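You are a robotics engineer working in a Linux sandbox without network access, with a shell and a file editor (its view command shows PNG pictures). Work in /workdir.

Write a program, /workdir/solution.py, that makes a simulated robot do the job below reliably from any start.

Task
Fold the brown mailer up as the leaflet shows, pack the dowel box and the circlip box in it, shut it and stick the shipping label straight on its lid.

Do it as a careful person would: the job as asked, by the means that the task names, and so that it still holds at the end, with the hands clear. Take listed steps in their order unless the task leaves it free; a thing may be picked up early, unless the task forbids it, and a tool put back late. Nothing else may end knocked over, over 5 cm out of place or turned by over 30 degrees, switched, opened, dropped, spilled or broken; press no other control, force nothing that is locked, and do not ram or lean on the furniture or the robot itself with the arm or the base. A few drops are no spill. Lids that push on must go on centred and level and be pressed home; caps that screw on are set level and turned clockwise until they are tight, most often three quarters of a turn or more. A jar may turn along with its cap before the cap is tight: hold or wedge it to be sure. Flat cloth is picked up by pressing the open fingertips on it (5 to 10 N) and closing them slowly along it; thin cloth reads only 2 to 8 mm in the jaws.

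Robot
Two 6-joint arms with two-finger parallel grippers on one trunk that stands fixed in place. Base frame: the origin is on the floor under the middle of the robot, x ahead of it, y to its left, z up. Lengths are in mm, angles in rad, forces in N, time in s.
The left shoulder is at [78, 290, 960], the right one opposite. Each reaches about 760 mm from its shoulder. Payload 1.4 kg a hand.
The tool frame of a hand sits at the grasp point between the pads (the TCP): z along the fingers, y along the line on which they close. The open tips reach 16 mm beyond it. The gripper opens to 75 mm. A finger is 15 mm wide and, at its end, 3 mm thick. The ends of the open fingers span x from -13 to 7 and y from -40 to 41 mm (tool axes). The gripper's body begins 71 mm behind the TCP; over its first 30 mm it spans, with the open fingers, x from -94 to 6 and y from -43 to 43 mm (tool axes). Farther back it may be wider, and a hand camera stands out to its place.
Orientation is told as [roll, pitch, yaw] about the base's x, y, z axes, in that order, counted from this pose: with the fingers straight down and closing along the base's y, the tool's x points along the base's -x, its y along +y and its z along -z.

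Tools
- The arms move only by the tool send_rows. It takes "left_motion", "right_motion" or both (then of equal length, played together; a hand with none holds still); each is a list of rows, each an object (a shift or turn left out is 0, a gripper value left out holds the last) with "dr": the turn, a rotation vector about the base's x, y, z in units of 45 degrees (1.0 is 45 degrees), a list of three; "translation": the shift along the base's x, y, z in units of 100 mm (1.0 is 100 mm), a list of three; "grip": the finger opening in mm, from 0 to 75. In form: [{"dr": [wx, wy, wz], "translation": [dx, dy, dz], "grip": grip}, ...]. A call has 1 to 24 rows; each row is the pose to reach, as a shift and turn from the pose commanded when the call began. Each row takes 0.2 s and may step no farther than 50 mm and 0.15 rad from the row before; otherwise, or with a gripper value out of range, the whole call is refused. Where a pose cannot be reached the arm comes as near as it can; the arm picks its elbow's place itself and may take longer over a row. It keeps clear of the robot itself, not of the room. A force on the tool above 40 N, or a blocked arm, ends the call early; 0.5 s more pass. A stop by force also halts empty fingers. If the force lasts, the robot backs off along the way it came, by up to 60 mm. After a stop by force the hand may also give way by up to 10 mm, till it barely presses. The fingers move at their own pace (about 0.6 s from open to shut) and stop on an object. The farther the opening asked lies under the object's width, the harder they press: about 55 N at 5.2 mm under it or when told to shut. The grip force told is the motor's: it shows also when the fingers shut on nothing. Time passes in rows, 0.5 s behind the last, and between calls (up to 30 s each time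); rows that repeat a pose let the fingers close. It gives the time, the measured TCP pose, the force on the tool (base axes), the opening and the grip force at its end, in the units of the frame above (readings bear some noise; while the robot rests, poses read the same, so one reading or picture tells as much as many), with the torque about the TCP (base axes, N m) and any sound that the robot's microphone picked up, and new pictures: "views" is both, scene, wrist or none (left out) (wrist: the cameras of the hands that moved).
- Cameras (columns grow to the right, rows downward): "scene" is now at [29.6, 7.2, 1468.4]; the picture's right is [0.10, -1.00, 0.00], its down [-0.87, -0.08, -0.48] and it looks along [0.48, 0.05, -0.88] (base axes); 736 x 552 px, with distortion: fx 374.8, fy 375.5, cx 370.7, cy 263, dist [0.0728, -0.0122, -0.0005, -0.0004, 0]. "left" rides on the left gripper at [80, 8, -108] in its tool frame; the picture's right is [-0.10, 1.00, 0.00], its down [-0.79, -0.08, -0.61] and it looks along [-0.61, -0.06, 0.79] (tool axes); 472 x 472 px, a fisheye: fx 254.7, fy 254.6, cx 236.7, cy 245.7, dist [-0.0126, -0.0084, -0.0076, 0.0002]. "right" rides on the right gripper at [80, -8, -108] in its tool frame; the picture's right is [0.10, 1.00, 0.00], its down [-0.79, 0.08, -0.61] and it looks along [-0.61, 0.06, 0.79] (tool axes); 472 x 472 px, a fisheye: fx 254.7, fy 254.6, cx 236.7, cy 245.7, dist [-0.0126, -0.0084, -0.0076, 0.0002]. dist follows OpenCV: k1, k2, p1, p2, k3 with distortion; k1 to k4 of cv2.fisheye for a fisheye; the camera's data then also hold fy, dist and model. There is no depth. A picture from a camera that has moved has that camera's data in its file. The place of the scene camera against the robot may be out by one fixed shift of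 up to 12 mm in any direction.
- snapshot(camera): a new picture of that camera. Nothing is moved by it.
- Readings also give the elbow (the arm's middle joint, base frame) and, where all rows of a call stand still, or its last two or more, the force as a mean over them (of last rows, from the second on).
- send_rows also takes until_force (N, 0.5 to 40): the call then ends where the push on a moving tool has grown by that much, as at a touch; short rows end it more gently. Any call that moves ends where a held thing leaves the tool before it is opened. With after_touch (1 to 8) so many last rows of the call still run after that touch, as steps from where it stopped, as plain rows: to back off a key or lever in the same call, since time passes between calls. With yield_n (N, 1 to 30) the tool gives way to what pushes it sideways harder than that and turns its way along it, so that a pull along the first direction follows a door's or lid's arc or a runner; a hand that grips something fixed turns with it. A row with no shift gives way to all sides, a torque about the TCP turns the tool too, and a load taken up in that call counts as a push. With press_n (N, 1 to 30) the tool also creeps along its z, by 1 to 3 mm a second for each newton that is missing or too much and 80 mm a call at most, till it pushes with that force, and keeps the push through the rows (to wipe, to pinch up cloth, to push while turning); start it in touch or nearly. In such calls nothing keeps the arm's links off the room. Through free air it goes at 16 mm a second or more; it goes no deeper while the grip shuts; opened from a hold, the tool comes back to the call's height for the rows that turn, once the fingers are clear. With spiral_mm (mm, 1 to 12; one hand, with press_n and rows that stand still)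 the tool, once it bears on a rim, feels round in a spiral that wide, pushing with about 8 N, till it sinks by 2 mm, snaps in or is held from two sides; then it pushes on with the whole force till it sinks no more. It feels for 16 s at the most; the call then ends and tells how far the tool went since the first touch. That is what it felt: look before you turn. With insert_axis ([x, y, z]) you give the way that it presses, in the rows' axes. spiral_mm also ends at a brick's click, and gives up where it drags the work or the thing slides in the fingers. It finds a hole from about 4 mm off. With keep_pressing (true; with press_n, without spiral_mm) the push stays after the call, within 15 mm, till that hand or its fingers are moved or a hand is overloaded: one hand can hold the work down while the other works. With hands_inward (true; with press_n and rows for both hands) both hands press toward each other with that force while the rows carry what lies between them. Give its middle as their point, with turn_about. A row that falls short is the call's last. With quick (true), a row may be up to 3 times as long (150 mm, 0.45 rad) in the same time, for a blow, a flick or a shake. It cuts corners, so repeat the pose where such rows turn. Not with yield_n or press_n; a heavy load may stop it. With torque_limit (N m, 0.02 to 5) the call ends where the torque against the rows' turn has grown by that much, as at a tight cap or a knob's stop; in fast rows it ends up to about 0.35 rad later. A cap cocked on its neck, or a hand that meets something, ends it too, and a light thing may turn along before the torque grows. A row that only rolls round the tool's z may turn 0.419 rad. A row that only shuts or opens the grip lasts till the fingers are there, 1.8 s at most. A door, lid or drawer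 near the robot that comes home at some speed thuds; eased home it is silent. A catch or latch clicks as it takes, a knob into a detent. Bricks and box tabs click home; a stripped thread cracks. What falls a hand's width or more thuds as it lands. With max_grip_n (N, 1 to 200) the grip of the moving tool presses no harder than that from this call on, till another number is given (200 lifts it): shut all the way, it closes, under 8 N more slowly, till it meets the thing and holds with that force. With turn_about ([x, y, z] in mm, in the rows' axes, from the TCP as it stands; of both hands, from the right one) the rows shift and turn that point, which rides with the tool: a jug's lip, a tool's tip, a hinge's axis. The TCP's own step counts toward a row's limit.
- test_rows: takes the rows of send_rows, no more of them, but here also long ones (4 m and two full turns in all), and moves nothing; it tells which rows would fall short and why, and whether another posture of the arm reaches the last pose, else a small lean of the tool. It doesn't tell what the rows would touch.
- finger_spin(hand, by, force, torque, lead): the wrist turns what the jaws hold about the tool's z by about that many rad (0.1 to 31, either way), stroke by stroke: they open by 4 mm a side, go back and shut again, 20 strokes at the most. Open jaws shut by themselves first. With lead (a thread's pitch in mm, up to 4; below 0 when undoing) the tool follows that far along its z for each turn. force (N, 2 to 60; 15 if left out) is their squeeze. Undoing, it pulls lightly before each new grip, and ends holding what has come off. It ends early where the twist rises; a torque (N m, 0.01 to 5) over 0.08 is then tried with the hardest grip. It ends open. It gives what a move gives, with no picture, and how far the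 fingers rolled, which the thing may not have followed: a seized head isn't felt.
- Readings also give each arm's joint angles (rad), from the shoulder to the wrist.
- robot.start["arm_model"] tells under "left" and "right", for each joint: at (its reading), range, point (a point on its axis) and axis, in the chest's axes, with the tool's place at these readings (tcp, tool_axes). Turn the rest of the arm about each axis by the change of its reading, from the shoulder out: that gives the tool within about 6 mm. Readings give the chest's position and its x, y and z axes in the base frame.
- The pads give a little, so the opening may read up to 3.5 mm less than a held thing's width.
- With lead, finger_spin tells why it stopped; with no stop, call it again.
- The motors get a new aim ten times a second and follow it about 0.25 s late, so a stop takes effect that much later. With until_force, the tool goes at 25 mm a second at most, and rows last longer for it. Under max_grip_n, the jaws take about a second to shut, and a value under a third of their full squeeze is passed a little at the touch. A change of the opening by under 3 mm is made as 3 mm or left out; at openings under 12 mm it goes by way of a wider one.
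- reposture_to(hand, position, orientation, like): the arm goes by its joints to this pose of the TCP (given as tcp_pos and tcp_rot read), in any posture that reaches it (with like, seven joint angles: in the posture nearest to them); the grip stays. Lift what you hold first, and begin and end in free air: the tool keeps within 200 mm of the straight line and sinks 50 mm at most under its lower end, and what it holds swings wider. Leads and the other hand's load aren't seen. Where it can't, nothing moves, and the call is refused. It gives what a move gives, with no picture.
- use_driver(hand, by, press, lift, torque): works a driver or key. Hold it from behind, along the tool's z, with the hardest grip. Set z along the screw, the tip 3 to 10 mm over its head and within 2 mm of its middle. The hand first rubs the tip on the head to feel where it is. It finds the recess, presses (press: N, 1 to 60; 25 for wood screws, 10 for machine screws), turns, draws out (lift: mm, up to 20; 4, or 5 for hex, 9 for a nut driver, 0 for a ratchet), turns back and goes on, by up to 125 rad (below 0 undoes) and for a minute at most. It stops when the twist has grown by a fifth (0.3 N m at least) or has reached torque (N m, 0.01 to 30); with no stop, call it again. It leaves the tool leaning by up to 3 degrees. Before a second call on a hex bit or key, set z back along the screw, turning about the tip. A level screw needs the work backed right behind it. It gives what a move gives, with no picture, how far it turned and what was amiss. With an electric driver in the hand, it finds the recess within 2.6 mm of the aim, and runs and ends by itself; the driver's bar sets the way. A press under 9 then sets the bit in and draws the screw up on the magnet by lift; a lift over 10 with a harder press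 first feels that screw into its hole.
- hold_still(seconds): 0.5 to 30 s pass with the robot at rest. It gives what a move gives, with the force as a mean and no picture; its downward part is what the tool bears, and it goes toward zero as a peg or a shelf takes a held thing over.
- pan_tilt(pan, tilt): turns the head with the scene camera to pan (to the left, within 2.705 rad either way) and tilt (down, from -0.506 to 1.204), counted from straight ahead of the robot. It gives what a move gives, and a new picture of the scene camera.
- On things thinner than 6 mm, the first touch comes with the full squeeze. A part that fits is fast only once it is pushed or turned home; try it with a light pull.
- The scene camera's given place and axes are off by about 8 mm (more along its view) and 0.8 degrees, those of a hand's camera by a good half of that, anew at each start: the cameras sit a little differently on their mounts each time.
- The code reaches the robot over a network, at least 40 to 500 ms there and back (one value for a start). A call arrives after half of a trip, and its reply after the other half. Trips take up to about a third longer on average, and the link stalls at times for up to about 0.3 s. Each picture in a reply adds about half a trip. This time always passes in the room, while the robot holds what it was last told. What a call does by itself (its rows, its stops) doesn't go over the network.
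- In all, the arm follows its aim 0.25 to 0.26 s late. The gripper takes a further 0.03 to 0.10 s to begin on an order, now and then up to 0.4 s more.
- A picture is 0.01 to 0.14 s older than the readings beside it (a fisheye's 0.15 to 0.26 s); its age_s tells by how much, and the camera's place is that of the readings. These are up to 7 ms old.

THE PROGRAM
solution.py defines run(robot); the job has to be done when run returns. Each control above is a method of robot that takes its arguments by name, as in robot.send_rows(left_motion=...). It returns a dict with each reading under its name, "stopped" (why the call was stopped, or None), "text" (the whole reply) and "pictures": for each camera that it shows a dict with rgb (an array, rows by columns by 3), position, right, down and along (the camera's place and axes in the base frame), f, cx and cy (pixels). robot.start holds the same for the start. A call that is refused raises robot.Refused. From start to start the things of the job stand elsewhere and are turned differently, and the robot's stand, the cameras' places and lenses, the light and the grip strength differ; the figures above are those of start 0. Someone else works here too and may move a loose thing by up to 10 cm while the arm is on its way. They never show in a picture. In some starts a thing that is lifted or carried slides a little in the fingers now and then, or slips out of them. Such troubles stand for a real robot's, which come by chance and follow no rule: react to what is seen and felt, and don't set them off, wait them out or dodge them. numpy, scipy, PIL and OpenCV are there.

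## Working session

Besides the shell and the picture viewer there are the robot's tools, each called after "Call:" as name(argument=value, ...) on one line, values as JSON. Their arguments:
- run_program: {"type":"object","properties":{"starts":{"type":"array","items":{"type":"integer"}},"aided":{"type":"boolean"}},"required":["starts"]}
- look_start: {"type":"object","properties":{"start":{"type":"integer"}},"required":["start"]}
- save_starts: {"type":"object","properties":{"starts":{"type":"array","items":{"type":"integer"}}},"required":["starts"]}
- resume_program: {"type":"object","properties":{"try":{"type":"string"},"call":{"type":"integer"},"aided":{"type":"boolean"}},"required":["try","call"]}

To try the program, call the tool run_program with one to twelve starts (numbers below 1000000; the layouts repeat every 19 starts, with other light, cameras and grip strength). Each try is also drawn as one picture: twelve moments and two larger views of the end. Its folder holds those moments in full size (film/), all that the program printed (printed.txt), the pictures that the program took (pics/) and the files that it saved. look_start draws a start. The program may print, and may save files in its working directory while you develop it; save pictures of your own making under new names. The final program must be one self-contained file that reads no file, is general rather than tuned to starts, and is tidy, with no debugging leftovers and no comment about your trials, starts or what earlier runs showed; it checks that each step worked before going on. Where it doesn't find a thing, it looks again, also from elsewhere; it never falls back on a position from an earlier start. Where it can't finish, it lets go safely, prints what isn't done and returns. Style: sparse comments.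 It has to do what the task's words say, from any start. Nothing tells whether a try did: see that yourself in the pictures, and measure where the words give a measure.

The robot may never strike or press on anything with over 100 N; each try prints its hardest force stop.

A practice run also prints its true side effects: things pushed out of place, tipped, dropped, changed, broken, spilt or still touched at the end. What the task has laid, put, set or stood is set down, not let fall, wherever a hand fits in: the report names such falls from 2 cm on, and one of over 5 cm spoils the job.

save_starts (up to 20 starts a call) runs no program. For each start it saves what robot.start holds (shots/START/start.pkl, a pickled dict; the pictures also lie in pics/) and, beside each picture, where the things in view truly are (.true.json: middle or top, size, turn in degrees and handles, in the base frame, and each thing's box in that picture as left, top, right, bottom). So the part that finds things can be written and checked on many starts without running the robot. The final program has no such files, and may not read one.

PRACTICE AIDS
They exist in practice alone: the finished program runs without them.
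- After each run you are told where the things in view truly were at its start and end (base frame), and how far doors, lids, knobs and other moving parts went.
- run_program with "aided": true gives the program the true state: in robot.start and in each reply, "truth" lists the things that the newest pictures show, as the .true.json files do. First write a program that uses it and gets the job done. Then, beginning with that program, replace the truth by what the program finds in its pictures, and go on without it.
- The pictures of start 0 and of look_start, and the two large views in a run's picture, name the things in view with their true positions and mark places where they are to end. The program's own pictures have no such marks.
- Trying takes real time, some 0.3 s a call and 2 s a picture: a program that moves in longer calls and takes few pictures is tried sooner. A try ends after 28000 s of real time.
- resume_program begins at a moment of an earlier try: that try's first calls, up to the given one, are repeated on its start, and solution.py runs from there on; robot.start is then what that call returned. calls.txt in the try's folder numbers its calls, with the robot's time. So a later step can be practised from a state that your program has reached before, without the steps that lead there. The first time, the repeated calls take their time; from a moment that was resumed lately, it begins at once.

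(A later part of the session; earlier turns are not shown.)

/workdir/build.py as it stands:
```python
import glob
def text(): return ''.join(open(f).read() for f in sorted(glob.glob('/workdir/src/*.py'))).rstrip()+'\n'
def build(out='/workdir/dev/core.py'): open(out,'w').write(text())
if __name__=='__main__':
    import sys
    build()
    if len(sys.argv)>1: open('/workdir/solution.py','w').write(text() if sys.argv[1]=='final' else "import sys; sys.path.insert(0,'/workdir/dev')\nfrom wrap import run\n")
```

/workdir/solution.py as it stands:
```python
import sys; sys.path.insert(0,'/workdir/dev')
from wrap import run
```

```bash
cd /workdir; sed -n 250,540p src/i_job.py; cat dev/wrap.py
```

```text
                if self.put_box(name, spot.frame, 45, 20):
                    self.boxes[name] = spot
                    break
                self.park()
                self.boxes[name] = self.find_box(name, self.view())

    # ---- folding

    def drag_blank(self):
        stage = front_stage(self.first)
        goal = self.room.best_place(stage)
        aside = {side: Way((235, 330, 130), hand(50, -20), grip=0, pace=45).placed(FACING, side) for side in SIDES}
        self.body.travel(aside)
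        self.look(reach=14)
        for _ in range(12):
            before = self.mailer.place
            if self.room.suits(before, goal, stage):
                break
            paths, end = self.room.drag_stroke(self.mailer.place, goal)
            self.body.travel({side: path[0].but(12 * UP, force=TCP, pace=30) for side, path in paths.items()},
                             TABLE + 50)
            self.body.move({side: [path[0].but(-2 * UP, force=TCP, pace=5), path[0].but(force=-6 * UP, pace=8), *path,
                                   path[-1].but(force=-UP), path[-1].but(25 * UP, force=TCP)]
                            for side, path in paths.items()})
            self.body.travel(aside, TABLE + 60)
            self.mailer = Mailer(end)
            self.look(reach=20)
            near = (abs(wrapped(goal - self.mailer.place)) < (20, 20, 7)).all()
            if near and (abs(wrapped(self.mailer.place - before)) < (3, 3, 1)).all():
                break
        else:
            raise Unfinished('the mailer could not be brought within reach')
        self.calibrate(LOOKS[1:3], [self.view()])

    def hook(self, side, hook):
        """Tells whether the pad got under the flap's edge."""
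        self.travel(side, hook.above, 95)
        self.move(side, hook.land)
        self.move(side, hook.pick)
        outward = self.mailer.frame[:3, :3] @ (hook.out * (side, 1, 1))
        if self.body.lag(side, *self.placed(side, hook.pick[-1:])) @ outward > -14:
            self.move(side, hook.walk)
            if self.body.lag(side, *self.placed(side, hook.walk[-1:])) @ outward > -14:
                return True
        self.move(side, [hook.above.but(30 * UP)])
        return False

    def raise_front(self):
        side = self.first
        self.press(-side, PRESS_BACK)
        for _ in range(4):
            self.rest(side)
            self.look({'back': 3})
            if self.hook(side, FRONT_HOOK):
                self.move(side, TIP_FLOOR, wait=1)
                if self.pinch(side, PINCH_FRONT):
                    break
        else:
            raise Unfinished('the front wall could not be lifted')
        self.release(-side)
        self.move(-side, CLEAR_OF_BACK)
        self.move(side, LOWER_FLOOR, wait=1)
        self.fold({'front': 88, 'back': 33})
        self.look({'back': 8})
        self.press(-side, PRESS_FLOOR, 120)
        self.move(side, FRONT_OVER, wait=2)
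        self.body.dwell(6)
        self.move(side, FRONT_BACK)
        self.fold({'front': 87, 'back': 35, ('front ear', RIGHT): -19, ('front ear', LEFT): -19})
        self.look({'back': 5})
        expect(self.pinch(side, REGRIP_FRONT), 'the front wall does not stand')
        self.hold_front(side, 88)
        self.hand_over(side)

    def raise_back(self):
        side = -self.first
        self.carry(back_stage(self.first), 88)
        self.travel(side, REACH_LID[0], 120)
        self.move(side, REACH_LID[1:], wait=1)
        expect(self.pinch(side, PINCH_LID), 'the lid could not be gripped')
        self.move(side, BACK_OVER, wait=1)
        self.body.dwell(6)
        self.move(side, BACK_BACK)
        self.rest(side)
        self.fold({'back': 82, 'lid': -30, ('back ear', RIGHT): -13, ('back ear', LEFT): -13})
        self.look({'back': 8, 'lid': 8})

    def fold_ear(self, side, ear):
        near, push, leave = EARS[ear]
        for _ in range(3):
            self.travel(side, near[0])
            self.move(side, near[1:] + push, wait=1)
            self.body.dwell(3)
            self.move(side, leave)
            self.rest(side)
            self.fold({(ear, side): 90})
            self.look({(ear, side): 20, 'back': 6, 'lid': 6})
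            if self.mailer.folds[ear, side] > 60:
                return
        raise Unfinished(f'a {ear} could not be folded in')

    def fold_ears(self):
        self.carry(ear_stage(), 88)
        for side in (-self.first, self.first):
            if side in self.body.holds:
                self.take_front(-side, 88)
            for ear in EARS:
                self.fold_ear(side, ear)

    def raise_side(self, side):
        for _ in range(4):
            if self.hook(side, SIDE_HOOK):
                self.move(side, CURL, wait=1)
                if self.pinch(side, [PINCH_SIDE]):
                    self.move(side, RAISE_SIDE, wait=1)
                    self.move(side, LEAVE_SIDE)
                    self.fold(side_folds(side, 46, 8, 5))
                    return
            self.rest(side)
            self.look()
        raise Unfinished('a side wall could not be lifted')

    def latch_side(self, side):
        body = self.body
        locked = {**side_folds(side), **ear_folds(90, [side]), 'front': 90, 'back': 91}
        for _ in range(4):
            clicks = body.clicks
            self.move(side, BEHIND_SIDE + ROLL_OVER, wait=1)
            self.move(side, ROLL_FLAT, wait=1)
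            self.move(side, ROLL_DOWN, wait=1)
            self.move(side, [SQUEEZE_SIDE], wait=4)
            self.move(side, SEAT_SIDE[:2], wait=1)
            self.move(side, SEAT_SIDE[2:], wait=1)
            self.move(side, OFF_SIDE)
            self.rest(side)
            stands = self.look_which(locked, side_folds(side, 50, 38, 68)) is locked
            if stands and body.clicks == clicks:
                self.press(side, PRESS_TOP)
                self.release(side)
                self.rest(side)
                self.look()
            if body.clicks > clicks:
                return
            self.travel(side, BEHIND_SIDE[0], 130)
        raise Unfinished('an inner wall did not lock')

    def first_side(self):
        side = -self.first
        self.carry(side_stage(side, True), 88)
        self.take_lid(-side, -25, 12)
        self.raise_side(side)
        self.latch_side(side)

    def second_side(self):
        side = self.first
        self.take_front(-side, 93)
        self.carry(side_stage(side, False), 93)
        self.raise_side(side)
        self.latch_side(side)

    def pack(self):
        self.carry(self.label_grasp[-1], 93)
        for side in SIDES:
            self.release(side)
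            self.rest(side)
        self.look({'lid': 8})
        for name, (_, _, place) in BOXES.items():
            for _ in range(3):
                self.body.travel({RIGHT: PARKED.placed(FACING)})
                self.boxes[name] = self.find_box(name, self.view())
                self.pick_box(name)
                self.look()
                T = self.mailer.frame
                if self.put_box(name, T @ planar(place, CARD), 86, 7, apply(T, BESIDE)):
                    break
            else:
                raise Unfinished(f'the {name} kept slipping')
            del self.boxes[name]
        self.rest(RIGHT)
        self.look()

    # ---- the lid

    def fold_wing(self, side):
        grip, (near, sweep) = WING_GRIPS[side], WINGS[side]
        for _ in range(3):
            self.travel(side, near[0], 130)
            self.move(side, near[1:])
            self.move(side, sweep)
            if self.pinch(side, [grip.way(0, grip=0, pace=6)], TWO_LAYERS):
                self.hold(side, grip.hold(0, 18 if grip.flip > 0 else 12), grip.leave(0))
                self.fold({('wing', side): 172})
                return
            self.move(side, grip.leave(0))
            self.look()
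        raise Unfinished('a wing of the lid could not be folded')

    def fold_wings(self):
        self.take_lid(LEFT, 0, 18)
        self.fold_wing(RIGHT)
        self.release(LEFT)
        self.move(LEFT, [Way((200, 20, 190), hand(yaw, 0)) for yaw in (60, 0, -40)])
        self.look()
        self.fold_wing(LEFT)
        self.release(RIGHT)
        self.fold({('wing', RIGHT): 104})
        self.look()

    def shut_lid(self):
        body = self.body
        self.move(RIGHT, REACH_TUCK)
        body.move({RIGHT: self.placed(RIGHT, SWEEP_TUCK)}, share=0.55)
        turning = [WING_GRIPS[LEFT].hold(lean, 10) for lean in HALF_SHUT]
        body.move({RIGHT: self.placed(RIGHT, STEER_HALF), LEFT: self.placed(LEFT, turning)}, wait=1)
        del body.holds[LEFT]
        self.move(LEFT, LEAVE_HALF)
        self.move(LEFT, [Way((190, 40, 150), hand(yaw, 0, roll), grip=0) for yaw, roll in ((-60, 25), (0, 20), (50, 5))]
                  + REACH_BACK)
        self.fold({'lid': 41, 'tuck': 114, ('wing', LEFT): 103})
        self.look()
        stop = BACKSTOP.but(force=(0, -3, 0))
        body.move({RIGHT: self.placed(RIGHT, STEER_DOWN + TUCK_IN),
                   LEFT: self.placed(LEFT, [stop] * len(STEER_DOWN) + [BACKSTOP] * len(TUCK_IN))}, wait=1)
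        body.move({RIGHT: self.placed(RIGHT, OFF_LID),
                   LEFT: self.placed(LEFT, [BACKSTOP.but((20, 20, 10), pace=25), BACKSTOP.but((190, 11, 68), pace=25)])})
        self.fold({'lid': 84, 'tuck': 96})
        self.press(RIGHT, PRESS_LID, 90)
        self.release(RIGHT)
        self.rest(RIGHT)
        self.fold({'lid': 90, 'tuck': 88})
        self.look({'lid': 8})

    # ---- the label

    def take_label(self):
        body, (heading, slope, *_) = self.body, self.label_grasp
        self.label = self.find_label(self.view())
        ways = [way.placed(self.label.frame) for way in taking_label(heading, slope)]
        body.travel({LEFT: ways[0]}, TABLE + 165)
        body.move({LEFT: ways[1:3]}, wait=1)
        body.move({LEFT: ways[3:4]}, wait=3)
        body.move({LEFT: ways[4:]}, wait=1)

    def stick_label(self):
        body, (heading, _, slope, _) = self.body, self.label_grasp
        T = self.mailer.frame
        lay = [laying(angle, heading, slope).placed(T) for angle in (43, 35, 25, 15, 5)]
        body.travel({LEFT: lay[0].but(25 * UP)}, TABLE + 160)
        body.move({LEFT: lay}, wait=1)
        self.press(RIGHT, dab(0, 25))
        backward = T[:3, :3] @ rz(heading) @ (0, -1, 0)
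        body.move({LEFT: [lay[-1].but(grip=8)]}, wait=3, share=0)
        body.move({LEFT: [lay[-1].but(15 * backward + 2 * UP, pace=5), lay[-1].but(45 * backward + 10 * UP, pace=5),
                          lay[-1].but(45 * backward + 60 * UP, pace=30)]}, share=0)
        body.travel({LEFT: PARKED.placed(FACING, LEFT)}, TABLE + 150)
        for x, y in ((0, 0), (-18, -28), (18, -28), (18, 28), (-18, 28)):
            self.release(RIGHT)
            self.press(RIGHT, dab(x, y), 75)
        self.release(RIGHT)
        self.park()

    def let_go(self):
        """Opens the hands where they are and lifts them away."""
        body = self.body
        body.holds.clear()
        for side in SIDES:
            here = Way(apply(body.pose(side), TIP), body.pose(side)[:3, :3], grip=min(body.gap(side) + 25, 75), pace=15)
            body.move({side: [here]}, wait=2)
            body.move({side: [here.but(body.pose(side)[:3, 2] * -40), here.but(body.pose(side)[:3, 2] * -40 + 60 * UP)]})

    def steps(self):
        return [('finding the things', self.survey), ('making room', self.clear_table),
                ('bringing the mailer within reach', self.drag_blank), ('the front wall', self.raise_front),
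                ('the back wall', self.raise_back), ('the ears', self.fold_ears), ('one side', self.first_side),
                ('the other side', self.second_side), ('packing', self.pack), ('the wings', self.fold_wings),
                ('shutting the lid', self.shut_lid), ('taking the label', self.take_label),
                ('sticking the label on', self.stick_label)]


def run(robot):
    job = Job(robot)
    steps = job.steps()
    for done, (_, step) in enumerate(steps):
        try:
            step()
        except (Unfinished, robot.Refused) as trouble:
            print(f'Stopped because {trouble}. Not done: ' + ', '.join(name for name, _ in steps[done:]) + '.')
            with suppress(Unfinished, robot.Refused):
                job.let_go()
            return
    print('The mailer is folded, packed, shut and labelled.')
# development wrapper: logs, truth comparison, state pickles for resuming
import sys,os,glob,pickle,time,inspect,json,types
import numpy as np, cv2
here=os.path.dirname(os.path.abspath(__file__))
import core
from core import *
np.set_printoptions(precision=0,suppress=True,linewidth=200)
CFG=json.load(open('/workdir/dev/cfg.json'))
class S: n=0; A={}; M=None; things={}; out=None; job=None; t0=time.time()
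def log(*a):
    print(S.n,*a,file=S.out,flush=True)
def short(n): return ''.join(w[0] for w in n.split()[2:]) if n.count(' ')>2 else 'lid'
def where():
    return '/'.join(f.function for f in inspect.stack(0)[::-1] if f.filename.endswith('core.py') and f.function not in('move','send','call','<lambda>','<listcomp>','<dictcomp>'))[-46:]
def truth_line():
    o=''
    if S.M is not None: o+='M%.0f,%.0f,%.0f'%tuple(S.M[:3])+(' z%.0f t%s'%tuple(S.M[3:]) if S.M[3]>742.5 else '')
    ch={k:v for k,v in S.A.items() if abs(v-S.P.get(k,0))>CFG.get('step',2.5)}; S.P.update(ch)
    return o+' '+' '.join(f'{k}={v:.0f}' for k,v in ch.items())
S.P={}
_call=Body.call
def call(self,control,**k):
    r=_call(self,control,**k); S.n+=1
    pickle.dump((S.n,control,{**{a:b for a,b in r.items() if a!='arm_model'},'pictures':{c:{**p,'rgb':cv2.imencode('.png',np.asarray(p['rgb']))[1]} for c,p in r['pictures'].items()}}),S.rep); S.rep.flush()
    print(S.n,*key(r),file=S.keys,flush=True)
    for t in r.get('truth',[]):
        if 'now' in t: S.A[short(t['name'])]=t['now']
        elif t['name']=='brown mailer': S.M=(*t['centre'][:2],t['yaw'],t['centre'][2],t['tilt'])
        elif 'centre' in t: S.things[t['name']]=t
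    odd=[l for l in r['text'].split('\n') if l and not l.startswith(('time_s','left_','right_','chest','head','stops so far','left joints','right joints'))]
    if odd and control in('send_rows','hold_still'): log('!!',' | '.join(odd)[:230])
    return r
Body.call=call
_move=Body.move
def move(self,paths,wait=0,share=0.7):
    try: _move(self,paths,wait,share)
    finally:
        w=where(); o=w
        if not w.endswith('travel'):
            R=S.job.mailer.frame[:3,:3] if S.job.mailer else np.eye(3)
            for side,p in paths.items():
                P=apply(inverse(S.job.mailer.frame),p[-1].point)
                o+=f" {'R' if side>0 else 'L'}{P} lag{R.T@self.lag(side,p[-1])} f{R.T@self.reading(side,'force')} g{self.gap(side):.1f}"
            log(o,truth_line())
Body.move=move
_view=Job.view
def view(self,side=None):
    v=_view(self,side); name=self.body.arms[side].name if side else 'scene'
    pic=dict(v.lens); pic['rgb']=cv2.imencode('.png',np.asarray(pic['rgb']))[1]
    r={k:x for k,x in self.body.reply.items() if k not in('pictures','arm_model')}
    pickle.dump(dict(pic=pic,name=name,reply=r,side=side,sight=self.sight,mailer=self.mailer,A=dict(S.A),M=S.M,things=dict(S.things),where=where()),open(f'v{S.n:03d}{name[0]}.pkl','wb'))
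    return v
Job.view=view
NAMES={'front':'fw','back':'bw','lid':'lid','tuck':'tf'}
for s,c in((1,'r'),(-1,'l')): NAMES.update({('outer',s):c+'ow',('top',s):c+'wt',('inner',s):c+'iw',('front ear',s):c+'fe',('back ear',s):c+'be',('wing',s):c+'lw'})
_fit=core.fit_shape
def fit(views,shape,doubts=(),reach=14):
    m,share=_fit(views,shape,doubts,reach); o=f'  fit {shape.ink} {m.place} share {share:.2f}'
    if shape.ink=='card' and S.M is not None:
        e=wrapped(m.place-S.M[:3]); o+=' err %.1f,%.1f,%.1f '%tuple(e)+' '.join(f'{NAMES[k]}={m.folds[k]:.0f}({S.A.get(NAMES[k],0):.0f})' for k in dict(doubts))
    for n,ink in(('dowel box','green'),('circlip box','blue'),('shipping label','paper')):
        if shape.ink==ink and n in S.things:
            t=S.things[n]; c=m.frame[:3,3]; o+=' err %.1f,%.1f,%.1f'%(c[0]-t['centre'][0],c[1]-t['centre'][1],wrapped(np.degrees(np.arctan2(m.frame[1,0],m.frame[0,0]))-t['yaw'],180))
    log(o,f'[{len(views)}]'); return m,share
core.fit_shape=fit
_look=Job.look
def look(self,*a,**k):
    if CFG.get('wrist') and not getattr(S,'dry',0):
        for side in self.body.holds: self.view(side)
    _look(self,*a,**k)
Job.look=look
def key(r): return np.r_[r['left_joint angles'],r['right_joint angles'],r['time_s']*.001]
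class Proxy:
    def __init__(s,robot,replies): s.robot,s.replies,s.Refused=robot,replies,robot.Refused
    def __getattr__(s,name):
        def f(**k):
            if s.replies:
                n,c,r=s.replies.pop(0); assert c==name,(n,c,name)
                if not s.replies: log('-- live from here')
                return {**r,'pictures':{c:{**p,'rgb':cv2.imdecode(p['rgb'],1)} for c,p in r['pictures'].items()}}
            return getattr(s.robot,name)(**k)
        return f
def stream(f):
    with open(f,'rb') as h:
        while True:
            try: yield pickle.load(h)
            except EOFError: return
def variant():
    for k in range(99):
        try: os.mkdir(f'/tmp/variant/{k}'); return k
        except FileExistsError: pass
def run(robot):
    S.out=open('log.txt','w'); S.rep=open('replies.pkl','wb'); S.keys=open('keys.txt','w'); job=S.job=Job(robot); begin=0
    if CFG.get('patch'): exec(open(CFG['patch']).read(),globals())
    if robot.start['time_s']>0:
        best=(9,None,0); want=key(robot.start)
        for d in sorted(glob.glob('/workdir/runs/*'))[::-1][:40]:
            cand=[(abs(np.loadtxt(f)-want).max(),d,pickle.load(open(f[:-3]+'pkl','rb'))['n']) for f in glob.glob(d+'/state*.key') if abs(np.loadtxt(f)-want).max()<1e-3]
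            if os.path.exists(d+'/keys.txt') and os.path.getsize(d+'/keys.txt'):
                K=np.loadtxt(d+'/keys.txt',ndmin=2); e=abs(K[:,1:]-want).max(1); cand.append((e.min(),d,int(K[e.argmin(),0])))
            for c in cand:
                if c[0]<best[0]-1e-7: best=c
        _,d,n=best
        st=max((s for s in (pickle.load(open(f,'rb')) for f in sorted(glob.glob(d+'/state*.pkl'))) if s['n']<=n),key=lambda s:(s['n'],s['step']))
        robot=Proxy(robot,[x for x in stream(d+'/replies.pkl') if st['n']<x[0]<=n] if n>st['n'] else [])
        job=S.job=st['job']; job.body.robot=robot; begin=st['step']; S.n=st['n']; S.A,S.M,S.things=st['truth']
        log('restored',best)
    for i,(name,step) in list(enumerate(job.steps()))[begin:CFG.get('until',99)]:
        job.body.robot=None; rep=job.body.reply; job.body.reply={**rep,'pictures':{}}
        pickle.dump(dict(job=job,step=i,n=S.n,truth=(S.A,S.M,S.things)),open(f'state{i:02d}.pkl','wb')); np.savetxt(f'state{i:02d}.key',key(rep)); job.body.robot=robot
        log('==',i,name,'t=%.0f real=%.0f'%(rep['time_s'],time.time()-S.t0))
        try: step()
        except (Unfinished,robot.Refused) as e:
            log('FAILED',e); print('FAILED',i,name,e,'call',S.n)
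            if not getattr(S,'dry',0):
                for side in (None,1,-1): job.view(side)
            return
    log('== end',' '.join(f'{k}={v:.0f}' for k,v in S.A.items()),{k:(t['centre'],t['yaw'],t['tilt']) for k,t in S.things.items()},'t=%.0f real=%.0f'%(job.body.reply['time_s'],time.time()-S.t0)); print('end')
```

```bash
cd /workdir; echo '{}' > dev/cfg.json; python build.py dev; cat dev/ed.py; cat dev/vw.py | head -40
```

```text
import glob
def sub(a,b,count=1):
    hits=[f for f in sorted(glob.glob('/workdir/src/*.py')) if a in open(f).read()]
    assert len(hits)==1,(len(hits),a[:80])
    s=open(hits[0]).read(); assert count==0 or s.count(a)==count,(s.count(a),a[:80])
    open(hits[0],'w').write(s.replace(a,b))
def between(a,b,new):
    """replace from the start of a up to (not including) b"""
    hits=[f for f in sorted(glob.glob('/workdir/src/*.py')) if a in open(f).read()]
    assert len(hits)==1,(len(hits),a[:80])
    s=open(hits[0]).read(); assert s.count(a)==1,a; i=s.index(a); j=s.index(b,i+1) if b else len(s)
    open(hits[0],'w').write(s[:i]+new+s[j:])
import sys; sys.path.insert(0,'/workdir/dev')
import pickle,glob,numpy as np,cv2,copy
from core import *
np.set_printoptions(precision=1,suppress=True,linewidth=200)
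NAMES={'front':'fw','back':'bw','lid':'lid','tuck':'tf'}
for s,c in((1,'r'),(-1,'l')): NAMES.update({('outer',s):c+'ow',('top',s):c+'wt',('inner',s):c+'iw',('front ear',s):c+'fe',('back ear',s):c+'be',('wing',s):c+'lw'})
def load(f):
    d=pickle.load(open(f,'rb')); pic=dict(d['pic']); pic['rgb']=cv2.imdecode(pic['rgb'],1)
    sight=d['sight']; arm=[a for a in sight.arms if a.side==d['side']]
    v=sight.view({**d['reply'],'pictures':{d['name']:pic}},arm[0] if arm else None); d['rgb']=pic['rgb']
    return v,d
def draw(v,d,shapes=(),zoom=1,crop=None):
    im=cv2.resize(d['rgb'][...,::-1].copy(),None,fx=zoom,fy=zoom,interpolation=cv2.INTER_CUBIC)
    for sh in shapes:
        for o in sh.outlines(1): cv2.polylines(im,[np.round(((v.project(o)+.5)*zoom-.5)*8).astype(np.int32)],True,(0,0,255),1,cv2.LINE_AA,3)
    if crop: x0,y0,x1,y1=[int(c*zoom) for c in crop]; im=im[y0:y1,x0:x1]
    return im
if __name__=='__main__':
    # vw.py out zoom file[:x0,y0,x1,y1][+] ...
    ims=[]
    for a in sys.argv[3:]:
        plus=a.endswith('+'); a=a.rstrip('+'); f,*c=a.split(':'); v,d=load(glob.glob('/workdir/runs/'+f+'*')[0])
        ims.append(draw(v,d,[d['mailer']] if plus else [],float(sys.argv[2]),list(map(int,c[0].split(','))) if c else None))
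    h=max(i.shape[0] for i in ims); cv2.imwrite(sys.argv[1],np.hstack([np.pad(i,((0,h-i.shape[0]),(0,4),(0,0))) for i in ims]))
```

Call:
run_program(starts=[0,2,9,11,13,16], aided=true)

```text
start 0: the program ran to its end; ended at 442 s after 186 calls; force stops 1, the hardest at 41 N; side effects: mb mailer lid is still touched; mb mailer left dust is still touched; mb mailer right side is still touched; mb mailer right inner is still touched; picture: runs/087_start0/film.png
truly, at the start (base frame, mm): brown mailer middle [323.0, 43.0, 741.0], turned -91.0 degrees; dowel box middle [564.0, -256.0, 748.0], turned -102.0 degrees; brown mailer inside top [327.0, 42.0, 743.0], turned -91.0 degrees; circlip box middle [464.0, -216.0, 749.0], turned -3.0 degrees; shipping label middle [511.0, 326.0, 815.0], turned -60.0 degrees; brown mailer left outer wall middle [325.0, 162.0, 741.0], turned to -0.0 degrees (shut 90.0, open 0.0); brown mailer left wall top middle [326.0, 195.0, 741.0], turned to 0.0 degrees (shut 90.0, open 0.0); brown mailer left front ear middle [242.0, 153.0, 741.0], turned to -0.0 degrees (shut 90.0, open 0.0); brown mailer left inner wall middle [326.0, 229.0, 741.0], turned to 0.0 degrees (shut 90.0, open 0.0); brown mailer left back ear middle [408.0, 150.0, 741.0], turned to 0.0 degrees (shut 90.0, open 0.0); brown mailer front wall middle [239.0, 44.0, 741.0], turned to 0.0 degrees (shut 90.0, open 0.0); brown mailer back wall middle [408.0, 41.0, 741.0], turned to -0.0 degrees (shut 90.0, open 0.0); brown mailer left lid wing middle [493.0, 139.0, 741.0], turned to 0.0 degrees (shut 90.0, open 0.0); brown mailer lid middle [491.0, 40.0, 741.0], turned to -0.0 degrees (shut 90.0, open 0.0); brown mailer right front ear middle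 [238.0, -65.0, 741.0], turned to -0.0 degrees (shut 90.0, open 0.0); brown mailer right outer wall middle [321.0, -76.0, 741.0], turned to -0.0 degrees (shut 90.0, open 0.0)
truly, at the end (base frame, mm): brown mailer middle [329.0, -15.0, 763.0], turned -82.0 degrees; dowel box middle [564.0, -256.0, 748.0], turned -102.0 degrees; brown mailer inside top [334.0, -14.0, 763.0], turned -82.0 degrees; circlip box middle [452.0, -342.0, 749.0], turned 0.0 degrees; shipping label middle [511.0, 326.0, 815.0], turned -60.0 degrees; brown mailer right wall top middle [366.0, -97.0, 823.0], turned to 34.6 degrees (shut 90.0, open 0.0); brown mailer right inner wall middle [354.0, -82.0, 801.0], turned to 116.1 degrees (shut 90.0, open 0.0); brown mailer right outer wall middle [353.0, -101.0, 792.0], turned to 89.9 degrees (shut 90.0, open 0.0); brown mailer left lid wing middle [433.0, 99.0, 828.0], turned to 0.5 degrees (shut 90.0, open 0.0); brown mailer right back ear middle [398.0, -91.0, 779.0], turned to 90.0 degrees (shut 90.0, open 0.0); brown mailer right front ear middle [325.0, -101.0, 802.0], turned to 90.2 degrees (shut 90.0, open 0.0); brown mailer lid middle [446.0, 1.0, 828.0], turned to 30.1 degrees (shut 90.0, open 0.0); brown mailer tuck flap middle [475.0, 5.0, 901.0], turned to 0.2 degrees (shut 90.0, open 0.0); brown mailer right lid wing middle [459.0, -97.0, 829.0], turned to -1.1 degrees (shut 90.0, open 0.0); brown mailer left back ear middle [376.0, 77.0, 778.0], turned to 89.6 degrees (shut 90.0, open 0.0); brown mailer back wall middle [403.0, -5.0, 761.0], turned to 61.0 degrees (shut 90.0, open 0.0)
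truly, parts that move: brown mailer left outer wall turns from 90 (shut) to 0 (open) degrees: -0 at the start, -0 to 0.9 on the way, 0.5 at the end; brown mailer left wall top turns from 90 (shut) to 0 (open) degrees: 0 at the start, 0 to 0.2 on the way, 0.1 at the end; brown mailer left front ear turns from 90 (shut) to 0 (open) degrees: -0 at the start, -75.4 to 155.9 on the way, 90 at the end; brown mailer left inner wall turns from 90 (shut) to 0 (open) degrees: 0 at the start, 0 to 0 on the way, -0 at the end; brown mailer left back ear turns from 90 (shut) to 0 (open) degrees: 0 at the start, -30.7 to 155.5 on the way, 89.6 at the end; brown mailer front wall turns from 90 (shut) to 0 (open) degrees: 0 at the start, 0 to 160.2 on the way, 91.1 at the end; brown mailer back wall turns from 90 (shut) to 0 (open) degrees: -0 at the start, -0 to 149.3 on the way, 61 at the end; brown mailer left lid wing turns from 90 (shut) to 0 (open) degrees: 0 at the start, -1.4 to 0.5 on the way, 0.5 at the end
FAILED 6 one side a hand was stopped: stopped in row 13 (right hand): the force on the tool passed its limit at 41 N (the readings are from after the stop); the commanded pose is now the measured one call 183

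start 2: the program ran to its end; ended at 421 s after 189 calls; force stops 0; side effects: mb mailer lid is still touched; mb mailer right dust is still touched; picture: runs/087_start2/film.png
truly, at the start (base frame, mm): brown mailer middle [426.0, -30.0, 741.0], turned -83.0 degrees; dowel box middle [580.0, -194.0, 748.0], turned 133.0 degrees; brown mailer inside top [430.0, -30.0, 743.0], turned -83.0 degrees; circlip box middle [374.0, -335.0, 749.0], turned -161.0 degrees; shipping label middle [502.0, 404.0, 815.0], turned -96.0 degrees; brown mailer left front ear middle [329.0, 67.0, 741.0], turned to -0.0 degrees (shut 90.0, open 0.0); brown mailer left outer wall middle [410.0, 88.0, 741.0], turned to -0.0 degrees (shut 90.0, open 0.0); brown mailer left wall top middle [406.0, 121.0, 741.0], turned to 0.0 degrees (shut 90.0, open 0.0); brown mailer left inner wall middle [401.0, 154.0, 741.0], turned to 0.0 degrees (shut 90.0, open 0.0); brown mailer front wall middle [342.0, -41.0, 741.0], turned to 0.0 degrees (shut 90.0, open 0.0); brown mailer right front ear middle [357.0, -149.0, 741.0], turned to -0.0 degrees (shut 90.0, open 0.0); brown mailer left back ear middle [494.0, 88.0, 741.0], turned to 0.0 degrees (shut 90.0, open 0.0); brown mailer back wall middle [510.0, -19.0, 741.0], turned to -0.0 degrees (shut 90.0, open 0.0); brown mailer right outer wall middle [441.0, -148.0, 741.0], turned to -0.0 degrees (shut 90.0, open 0.0); brown mailer right wall top middle [446.0, -182.0, 741.0], turned to 0.0 degrees (shut 90.0, open 0.0); brown mailer right inner wall middle [450.0, -215.0, 741.0], turned to 0.0 degrees (shut 90.0, open 0.0)
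truly, at the end (base frame, mm): brown mailer middle [368.0, 30.0, 742.0], turned -96.0 degrees; dowel box middle [615.0, -210.0, 748.0], turned -179.0 degrees; brown mailer inside top [372.0, 29.0, 743.0], turned -96.0 degrees; circlip box middle [374.0, -335.0, 749.0], turned -161.0 degrees; shipping label middle [502.0, 404.0, 815.0], turned -96.0 degrees; brown mailer right lid wing middle [436.0, -78.0, 849.0], turned to -0.9 degrees (shut 90.0, open 0.0); brown mailer lid middle [446.0, 21.0, 849.0], turned to -27.6 degrees (shut 90.0, open 0.0); brown mailer tuck flap middle [483.0, 17.0, 919.0], turned to 0.6 degrees (shut 90.0, open 0.0); brown mailer right back ear middle [389.0, -59.0, 771.0], turned to 89.1 degrees (shut 90.0, open 0.0); brown mailer left inner wall middle [384.0, 173.0, 785.0], turned to 67.0 degrees (shut 90.0, open 0.0); brown mailer back wall middle [422.0, 24.0, 772.0], turned to 89.7 degrees (shut 90.0, open 0.0); brown mailer left wall top middle [384.0, 180.0, 754.0], turned to 32.1 degrees (shut 90.0, open 0.0); brown mailer left lid wing middle [458.0, 120.0, 849.0], turned to -1.1 degrees (shut 90.0, open 0.0); brown mailer right front ear middle [329.0, -52.0, 770.0], turned to 88.4 degrees (shut 90.0, open 0.0); brown mailer right outer wall middle [355.0, -89.0, 742.0], turned to 0.2 degrees (shut 90.0, open 0.0); brown mailer left outer wall middle [381.0, 147.0, 747.0], turned to 9.7 degrees (shut 90.0, open 0.0)
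truly, parts that move: brown mailer left front ear turns from 90 (shut) to 0 (open) degrees: -0 at the start, -74.4 to 154 on the way, 87.9 at the end; brown mailer left outer wall turns from 90 (shut) to 0 (open) degrees: -0 at the start, -0.2 to 90.4 on the way, 9.7 at the end; brown mailer left wall top turns from 90 (shut) to 0 (open) degrees: 0 at the start, 0 to 69.2 on the way, 32.1 at the end; brown mailer left inner wall turns from 90 (shut) to 0 (open) degrees: 0 at the start, -1.3 to 116.4 on the way, 67 at the end; brown mailer front wall turns from 90 (shut) to 0 (open) degrees: 0 at the start, 0 to 159.9 on the way, 91.8 at the end; brown mailer right front ear turns from 90 (shut) to 0 (open) degrees: -0 at the start, -74.4 to 154.5 on the way, 88.4 at the end; brown mailer left back ear turns from 90 (shut) to 0 (open) degrees: 0 at the start, -16.7 to 137.3 on the way, 70.8 at the end; brown mailer back wall turns from 90 (shut) to 0 (open) degrees: -0 at the start, -0 to 143.9 on the way, 89.7 at the end
FAILED 6 one side an inner wall did not lock call 186

start 9: the program ran to its end; ended at 451 s after 187 calls; force stops 0; side effects: mb mailer lid is still touched; mb mailer right dust is still touched; picture: runs/087_start9/film.png
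truly, at the start (base frame, mm): brown mailer middle [385.0, -100.0, 741.0], turned -94.0 degrees; dowel box middle [484.0, -343.0, 748.0], turned 98.0 degrees; brown mailer inside top [389.0, -101.0, 743.0], turned -94.0 degrees; circlip box middle [658.0, -277.0, 749.0], turned 8.0 degrees; shipping label middle [639.0, 240.0, 815.0], turned -110.0 degrees; brown mailer right front ear middle [295.0, -203.0, 741.0], turned to -0.0 degrees (shut 90.0, open 0.0); brown mailer right outer wall middle [377.0, -219.0, 741.0], turned to -0.0 degrees (shut 90.0, open 0.0); brown mailer left front ear middle [310.0, 14.0, 741.0], turned to -0.0 degrees (shut 90.0, open 0.0); brown mailer right wall top middle [374.0, -253.0, 741.0], turned to 0.0 degrees (shut 90.0, open 0.0); brown mailer right inner wall middle [372.0, -286.0, 741.0], turned to 0.0 degrees (shut 90.0, open 0.0); brown mailer front wall middle [301.0, -95.0, 741.0], turned to -0.0 degrees (shut 90.0, open 0.0); brown mailer right back ear middle [460.0, -215.0, 741.0], turned to 0.0 degrees (shut 90.0, open 0.0); brown mailer left wall top middle [396.0, 52.0, 741.0], turned to 0.0 degrees (shut 90.0, open 0.0); brown mailer left outer wall middle [394.0, 18.0, 741.0], turned to -0.0 degrees (shut 90.0, open 0.0); brown mailer left inner wall middle [398.0, 85.0, 741.0], turned to 0.0 degrees (shut 90.0, open 0.0); brown mailer back wall middle [470.0, -107.0, 741.0], turned to -0.0 degrees (shut 90.0, open 0.0)
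truly, at the end (base frame, mm): brown mailer middle [388.0, 25.0, 741.0], turned -97.0 degrees; dowel box middle [492.0, -358.0, 748.0], turned -134.0 degrees; brown mailer inside top [392.0, 24.0, 743.0], turned -97.0 degrees; circlip box middle [658.0, -277.0, 749.0], turned 8.0 degrees; shipping label middle [639.0, 240.0, 815.0], turned -110.0 degrees; brown mailer right lid wing middle [449.0, -83.0, 850.0], turned to -1.0 degrees (shut 90.0, open 0.0); brown mailer lid middle [461.0, 16.0, 850.0], turned to -26.7 degrees (shut 90.0, open 0.0); brown mailer tuck flap middle [492.0, 12.0, 923.0], turned to 0.5 degrees (shut 90.0, open 0.0); brown mailer right back ear middle [407.0, -65.0, 770.0], turned to 85.6 degrees (shut 90.0, open 0.0); brown mailer left inner wall middle [403.0, 146.0, 797.0], turned to 73.3 degrees (shut 90.0, open 0.0); brown mailer back wall middle [441.0, 18.0, 772.0], turned to 92.5 degrees (shut 90.0, open 0.0); brown mailer left wall top middle [405.0, 167.0, 774.0], turned to 36.7 degrees (shut 90.0, open 0.0); brown mailer left lid wing middle [473.0, 115.0, 850.0], turned to -1.2 degrees (shut 90.0, open 0.0); brown mailer right outer wall middle [374.0, -94.0, 742.0], turned to 0.1 degrees (shut 90.0, open 0.0); brown mailer left outer wall middle [402.0, 139.0, 756.0], turned to 28.6 degrees (shut 90.0, open 0.0); brown mailer right wall top middle [370.0, -127.0, 742.0], turned to 0.2 degrees (shut 90.0, open 0.0)
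truly, parts that move: brown mailer right front ear turns from 90 (shut) to 0 (open) degrees: -0 at the start, -74.5 to 0.1 on the way, -41.5 at the end; brown mailer right outer wall turns from 90 (shut) to 0 (open) degrees: -0 at the start, -0 to 1 on the way, 0.1 at the end; brown mailer left front ear turns from 90 (shut) to 0 (open) degrees: -0 at the start, -74.5 to 155.2 on the way, 89.5 at the end; brown mailer right wall top turns from 90 (shut) to 0 (open) degrees: 0 at the start, 0 to 0.3 on the way, 0.2 at the end; brown mailer right inner wall turns from 90 (shut) to 0 (open) degrees: 0 at the start, 0 to 0 on the way, 0 at the end; brown mailer front wall turns from 90 (shut) to 0 (open) degrees: -0 at the start, -0 to 159.9 on the way, 90.9 at the end; brown mailer right back ear turns from 90 (shut) to 0 (open) degrees: 0 at the start, -20.6 to 149.2 on the way, 85.6 at the end; brown mailer left wall top turns from 90 (shut) to 0 (open) degrees: 0 at the start, 0 to 69.3 on the way, 36.7 at the end
FAILED 6 one side an inner wall did not lock call 184

start 11: the program ran to its end; ended at 423 s after 194 calls; force stops 0; side effects: mb mailer lid is still touched; mb mailer left dust is still touched; picture: runs/087_start11/film.png
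truly, at the start (base frame, mm): brown mailer middle [439.0, 31.0, 741.0], turned -83.0 degrees; dowel box middle [637.0, -212.0, 748.0], turned 139.0 degrees; brown mailer inside top [443.0, 31.0, 743.0], turned -83.0 degrees; circlip box middle [529.0, -292.0, 749.0], turned 0.0 degrees; shipping label middle [578.0, 273.0, 815.0], turned -69.0 degrees; brown mailer left front ear middle [344.0, 129.0, 741.0], turned to -0.0 degrees (shut 90.0, open 0.0); brown mailer front wall middle [356.0, 21.0, 741.0], turned to 0.0 degrees (shut 90.0, open 0.0); brown mailer left outer wall middle [425.0, 149.0, 741.0], turned to -0.0 degrees (shut 90.0, open 0.0); brown mailer left wall top middle [421.0, 183.0, 741.0], turned to 0.0 degrees (shut 90.0, open 0.0); brown mailer right front ear middle [369.0, -87.0, 741.0], turned to -0.0 degrees (shut 90.0, open 0.0); brown mailer left inner wall middle [418.0, 216.0, 741.0], turned to 0.0 degrees (shut 90.0, open 0.0); brown mailer right outer wall middle [453.0, -87.0, 741.0], turned to -0.0 degrees (shut 90.0, open 0.0); brown mailer right wall top middle [457.0, -121.0, 741.0], turned to 0.0 degrees (shut 90.0, open 0.0); brown mailer left back ear middle [509.0, 148.0, 741.0], turned to 0.0 degrees (shut 90.0, open 0.0); brown mailer right inner wall middle [461.0, -154.0, 741.0], turned to 0.0 degrees (shut 90.0, open 0.0); brown mailer back wall middle [523.0, 41.0, 741.0], turned to -0.0 degrees (shut 90.0, open 0.0)
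truly, at the end (base frame, mm): brown mailer middle [369.0, -20.0, 742.0], turned -83.0 degrees; dowel box middle [637.0, -212.0, 748.0], turned 139.0 degrees; brown mailer inside top [373.0, -19.0, 743.0], turned -83.0 degrees; circlip box middle [554.0, -299.0, 749.0], turned 45.0 degrees; shipping label middle [578.0, 273.0, 815.0], turned -69.0 degrees; brown mailer left lid wing middle [435.0, 88.0, 850.0], turned to 1.0 degrees (shut 90.0, open 0.0); brown mailer lid middle [447.0, -10.0, 849.0], turned to -27.3 degrees (shut 90.0, open 0.0); brown mailer tuck flap middle [483.0, -6.0, 920.0], turned to 0.8 degrees (shut 90.0, open 0.0); brown mailer left back ear middle [389.0, 70.0, 771.0], turned to 84.8 degrees (shut 90.0, open 0.0); brown mailer right inner wall middle [387.0, -170.0, 780.0], turned to 68.2 degrees (shut 90.0, open 0.0); brown mailer back wall middle [423.0, -13.0, 772.0], turned to 89.9 degrees (shut 90.0, open 0.0); brown mailer right wall top middle [387.0, -171.0, 749.0], turned to 23.0 degrees (shut 90.0, open 0.0); brown mailer right lid wing middle [459.0, -109.0, 849.0], turned to -1.2 degrees (shut 90.0, open 0.0); brown mailer left outer wall middle [355.0, 99.0, 742.0], turned to 0.2 degrees (shut 90.0, open 0.0); brown mailer right outer wall middle [383.0, -138.0, 744.0], turned to 5.2 degrees (shut 90.0, open 0.0); brown mailer right back ear middle [415.0, -113.0, 771.0], turned to 56.3 degrees (shut 90.0, open 0.0)
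truly, parts that move: brown mailer left front ear turns from 90 (shut) to 0 (open) degrees: -0 at the start, -74.2 to -0 on the way, -35 at the end; brown mailer front wall turns from 90 (shut) to 0 (open) degrees: 0 at the start, 0 to 159.8 on the way, 89.2 at the end; brown mailer left outer wall turns from 90 (shut) to 0 (open) degrees: -0 at the start, -0 to 1 on the way, 0.2 at the end; brown mailer left wall top turns from 90 (shut) to 0 (open) degrees: 0 at the start, 0 to 0.2 on the way, 0.1 at the end; brown mailer right front ear turns from 90 (shut) to 0 (open) degrees: -0 at the start, -74.2 to 155.2 on the way, 85.9 at the end; brown mailer left inner wall turns from 90 (shut) to 0 (open) degrees: 0 at the start, 0 to 0 on the way, -0 at the end; brown mailer right outer wall turns from 90 (shut) to 0 (open) degrees: -0 at the start, -0.1 to 90.4 on the way, 5.2 at the end; brown mailer right wall top turns from 90 (shut) to 0 (open) degrees: 0 at the start, 0 to 68.1 on the way, 23 at the end
FAILED 6 one side an inner wall did not lock call 191

start 13: the program ran to its end; ended at 442 s after 178 calls; force stops 1, the hardest at 40 N; side effects: mb mailer lid is still touched; mb mailer left dust is still touched; mb mailer right inner is still touched; picture: runs/087_start13/film.png
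truly, at the start (base frame, mm): brown mailer middle [409.0, 54.0, 741.0], turned 119.0 degrees; dowel box middle [445.0, -316.0, 748.0], turned 100.0 degrees; brown mailer inside top [406.0, 52.0, 743.0], turned 119.0 degrees; circlip box middle [320.0, -271.0, 749.0], turned -19.0 degrees; shipping label middle [598.0, 270.0, 815.0], turned -63.0 degrees; brown mailer left lid wing middle [311.0, -114.0, 741.0], turned to 0.0 degrees (shut 90.0, open 0.0); brown mailer right back ear middle [284.0, 109.0, 741.0], turned to 0.0 degrees (shut 90.0, open 0.0); brown mailer right outer wall middle [352.0, 158.0, 741.0], turned to -0.0 degrees (shut 90.0, open 0.0); brown mailer right wall top middle [335.0, 188.0, 741.0], turned to 0.0 degrees (shut 90.0, open 0.0); brown mailer left back ear middle [389.0, -81.0, 741.0], turned to 0.0 degrees (shut 90.0, open 0.0); brown mailer back wall middle [335.0, 13.0, 741.0], turned to -0.0 degrees (shut 90.0, open 0.0); brown mailer right inner wall middle [319.0, 217.0, 741.0], turned to 0.0 degrees (shut 90.0, open 0.0); brown mailer lid middle [263.0, -27.0, 741.0], turned to -0.0 degrees (shut 90.0, open 0.0); brown mailer right lid wing middle [214.0, 59.0, 741.0], turned to 0.0 degrees (shut 90.0, open 0.0); brown mailer tuck flap middle [194.0, -66.0, 741.0], turned to -0.0 degrees (shut 90.0, open 0.0); brown mailer right front ear middle [429.0, 189.0, 741.0], turned to -0.0 degrees (shut 90.0, open 0.0)
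truly, at the end (base frame, mm): brown mailer middle [366.0, -17.0, 742.0], turned -85.0 degrees; dowel box middle [467.0, -332.0, 748.0], turned 91.0 degrees; brown mailer inside top [370.0, -17.0, 743.0], turned -85.0 degrees; circlip box middle [288.0, -316.0, 749.0], turned -90.0 degrees; shipping label middle [598.0, 270.0, 815.0], turned -63.0 degrees; brown mailer right wall top middle [372.0, -102.0, 804.0], turned to 71.1 degrees (shut 90.0, open 0.0); brown mailer right inner wall middle [370.0, -69.0, 801.0], turned to 25.6 degrees (shut 90.0, open 0.0); brown mailer left lid wing middle [436.0, 88.0, 850.0], turned to 0.2 degrees (shut 90.0, open 0.0); brown mailer right outer wall middle [373.0, -105.0, 772.0], turned to 89.6 degrees (shut 90.0, open 0.0); brown mailer right back ear middle [403.0, -99.0, 771.0], turned to 89.5 degrees (shut 90.0, open 0.0); brown mailer right front ear middle [343.0, -103.0, 770.0], turned to 91.1 degrees (shut 90.0, open 0.0); brown mailer lid middle [444.0, -11.0, 849.0], turned to -24.9 degrees (shut 90.0, open 0.0); brown mailer right lid wing middle [453.0, -110.0, 850.0], turned to -1.3 degrees (shut 90.0, open 0.0); brown mailer tuck flap middle [479.0, -8.0, 921.0], turned to 0.9 degrees (shut 90.0, open 0.0); brown mailer back wall middle [420.0, -13.0, 772.0], turned to 88.5 degrees (shut 90.0, open 0.0); brown mailer front wall middle [313.0, -21.0, 772.0], turned to 91.6 degrees (shut 90.0, open 0.0)
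truly, parts that move: brown mailer left lid wing turns from 90 (shut) to 0 (open) degrees: 0 at the start, -1.2 to 0.8 on the way, 0.2 at the end; brown mailer right back ear turns from 90 (shut) to 0 (open) degrees: 0 at the start, -24.6 to 133.3 on the way, 89.5 at the end; brown mailer right outer wall turns from 90 (shut) to 0 (open) degrees: -0 at the start, -0 to 90.4 on the way, 89.6 at the end; brown mailer right wall top turns from 90 (shut) to 0 (open) degrees: 0 at the start, 0 to 71.1 on the way, 71.1 at the end; brown mailer left back ear turns from 90 (shut) to 0 (open) degrees: 0 at the start, -24.6 to 156.4 on the way, 90.2 at the end; brown mailer back wall turns from 90 (shut) to 0 (open) degrees: -0 at the start, -0 to 147 on the way, 88.5 at the end; brown mailer right inner wall turns from 90 (shut) to 0 (open) degrees: 0 at the start, 0 to 25.6 on the way, 25.6 at the end; brown mailer lid turns from 90 (shut) to 0 (open) degrees: -0 at the start, -53.4 to 1.3 on the way, -24.9 at the end
FAILED 6 one side a hand was stopped: stopped in row 8 (right hand): the force on the tool passed its limit at 40 N (the readings are from after the stop); the commanded pose is now the measured one call 175

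start 16: the program ran to its end; ended at 183 s after 94 calls; force stops 0; side effects: mb mailer front is still touched; mb mailer left dust is still touched; picture: runs/087_start16/film.png
truly, at the start (base frame, mm): brown mailer middle [404.0, 63.0, 741.0], turned -87.0 degrees; dowel box middle [544.0, -181.0, 748.0], turned 94.0 degrees; brown mailer inside top [408.0, 63.0, 743.0], turned -87.0 degrees; circlip box middle [639.0, -194.0, 749.0], turned -110.0 degrees; shipping label middle [513.0, 364.0, 815.0], turned -109.0 degrees; brown mailer left front ear middle [315.0, 167.0, 741.0], turned to -0.0 degrees (shut 90.0, open 0.0); brown mailer left outer wall middle [398.0, 182.0, 741.0], turned to -0.0 degrees (shut 90.0, open 0.0); brown mailer left wall top middle [396.0, 215.0, 741.0], turned to 0.0 degrees (shut 90.0, open 0.0); brown mailer left inner wall middle [395.0, 249.0, 741.0], turned to 0.0 degrees (shut 90.0, open 0.0); brown mailer front wall middle [319.0, 59.0, 741.0], turned to 0.0 degrees (shut 90.0, open 0.0); brown mailer left back ear middle [481.0, 175.0, 741.0], turned to 0.0 degrees (shut 90.0, open 0.0); brown mailer back wall middle [488.0, 67.0, 741.0], turned to -0.0 degrees (shut 90.0, open 0.0); brown mailer left lid wing middle [566.0, 170.0, 741.0], turned to 0.0 degrees (shut 90.0, open 0.0); brown mailer right front ear middle [326.0, -50.0, 741.0], turned to -0.0 degrees (shut 90.0, open 0.0); brown mailer right outer wall middle [409.0, -56.0, 741.0], turned to -0.0 degrees (shut 90.0, open 0.0); brown mailer lid middle [571.0, 71.0, 741.0], turned to -0.0 degrees (shut 90.0, open 0.0)
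truly, at the end (base frame, mm): brown mailer middle [403.0, -73.0, 746.0], turned -81.0 degrees; brown mailer inside top [407.0, -72.0, 748.0], turned -81.0 degrees; circlip box middle [639.0, -194.0, 749.0], turned -110.0 degrees; brown mailer left lid wing middle [505.0, 33.0, 848.0], turned to 56.3 degrees (shut 90.0, open 0.0); brown mailer right front ear middle [350.0, -185.0, 771.0], turned to -41.8 degrees (shut 90.0, open 0.0); brown mailer front wall middle [350.0, -81.0, 772.0], turned to 95.9 degrees (shut 90.0, open 0.0); brown mailer left back ear middle [459.0, 46.0, 773.0], turned to 0.1 degrees (shut 90.0, open 0.0); brown mailer right outer wall middle [421.0, -190.0, 747.0], turned to 1.3 degrees (shut 90.0, open 0.0); brown mailer lid middle [532.0, -53.0, 835.0], turned to -1.3 degrees (shut 90.0, open 0.0); brown mailer right wall top middle [426.0, -224.0, 748.0], turned to 0.3 degrees (shut 90.0, open 0.0); brown mailer right back ear middle [492.0, -169.0, 773.0], turned to 0.3 degrees (shut 90.0, open 0.0); brown mailer back wall middle [477.0, -62.0, 774.0], turned to 43.2 degrees (shut 90.0, open 0.0); brown mailer tuck flap middle [585.0, -45.0, 892.0], turned to -0.0 degrees (shut 90.0, open 0.0); brown mailer right inner wall middle [431.0, -257.0, 749.0], turned to -0.0 degrees (shut 90.0, open 0.0); brown mailer left outer wall middle [385.0, 45.0, 747.0], turned to 0.6 degrees (shut 90.0, open 0.0); brown mailer left wall top middle [380.0, 78.0, 747.0], turned to -0.3 degrees (shut 90.0, open 0.0)
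truly, parts that move: brown mailer left front ear turns from 90 (shut) to 0 (open) degrees: -0 at the start, -75.4 to -0 on the way, -41.8 at the end; brown mailer left outer wall turns from 90 (shut) to 0 (open) degrees: -0 at the start, -0.2 to 0.9 on the way, 0.6 at the end; brown mailer left wall top turns from 90 (shut) to 0 (open) degrees: 0 at the start, -1.1 to 0 on the way, -0.3 at the end; brown mailer left inner wall turns from 90 (shut) to 0 (open) degrees: 0 at the start, -1.2 to 0 on the way, -0.4 at the end; brown mailer front wall turns from 90 (shut) to 0 (open) degrees: 0 at the start, 0 to 160.2 on the way, 95.9 at the end; brown mailer left back ear turns from 90 (shut) to 0 (open) degrees: 0 at the start, 0 to 0.1 on the way, 0.1 at the end; brown mailer back wall turns from 90 (shut) to 0 (open) degrees: -0 at the start, -0 to 91.2 on the way, 43.2 at the end; brown mailer left lid wing turns from 90 (shut) to 0 (open) degrees: 0 at the start, 0 to 56.3 on the way, 56.3 at the end
FAILED 4 the back wall the lid could not be gripped call 91
```

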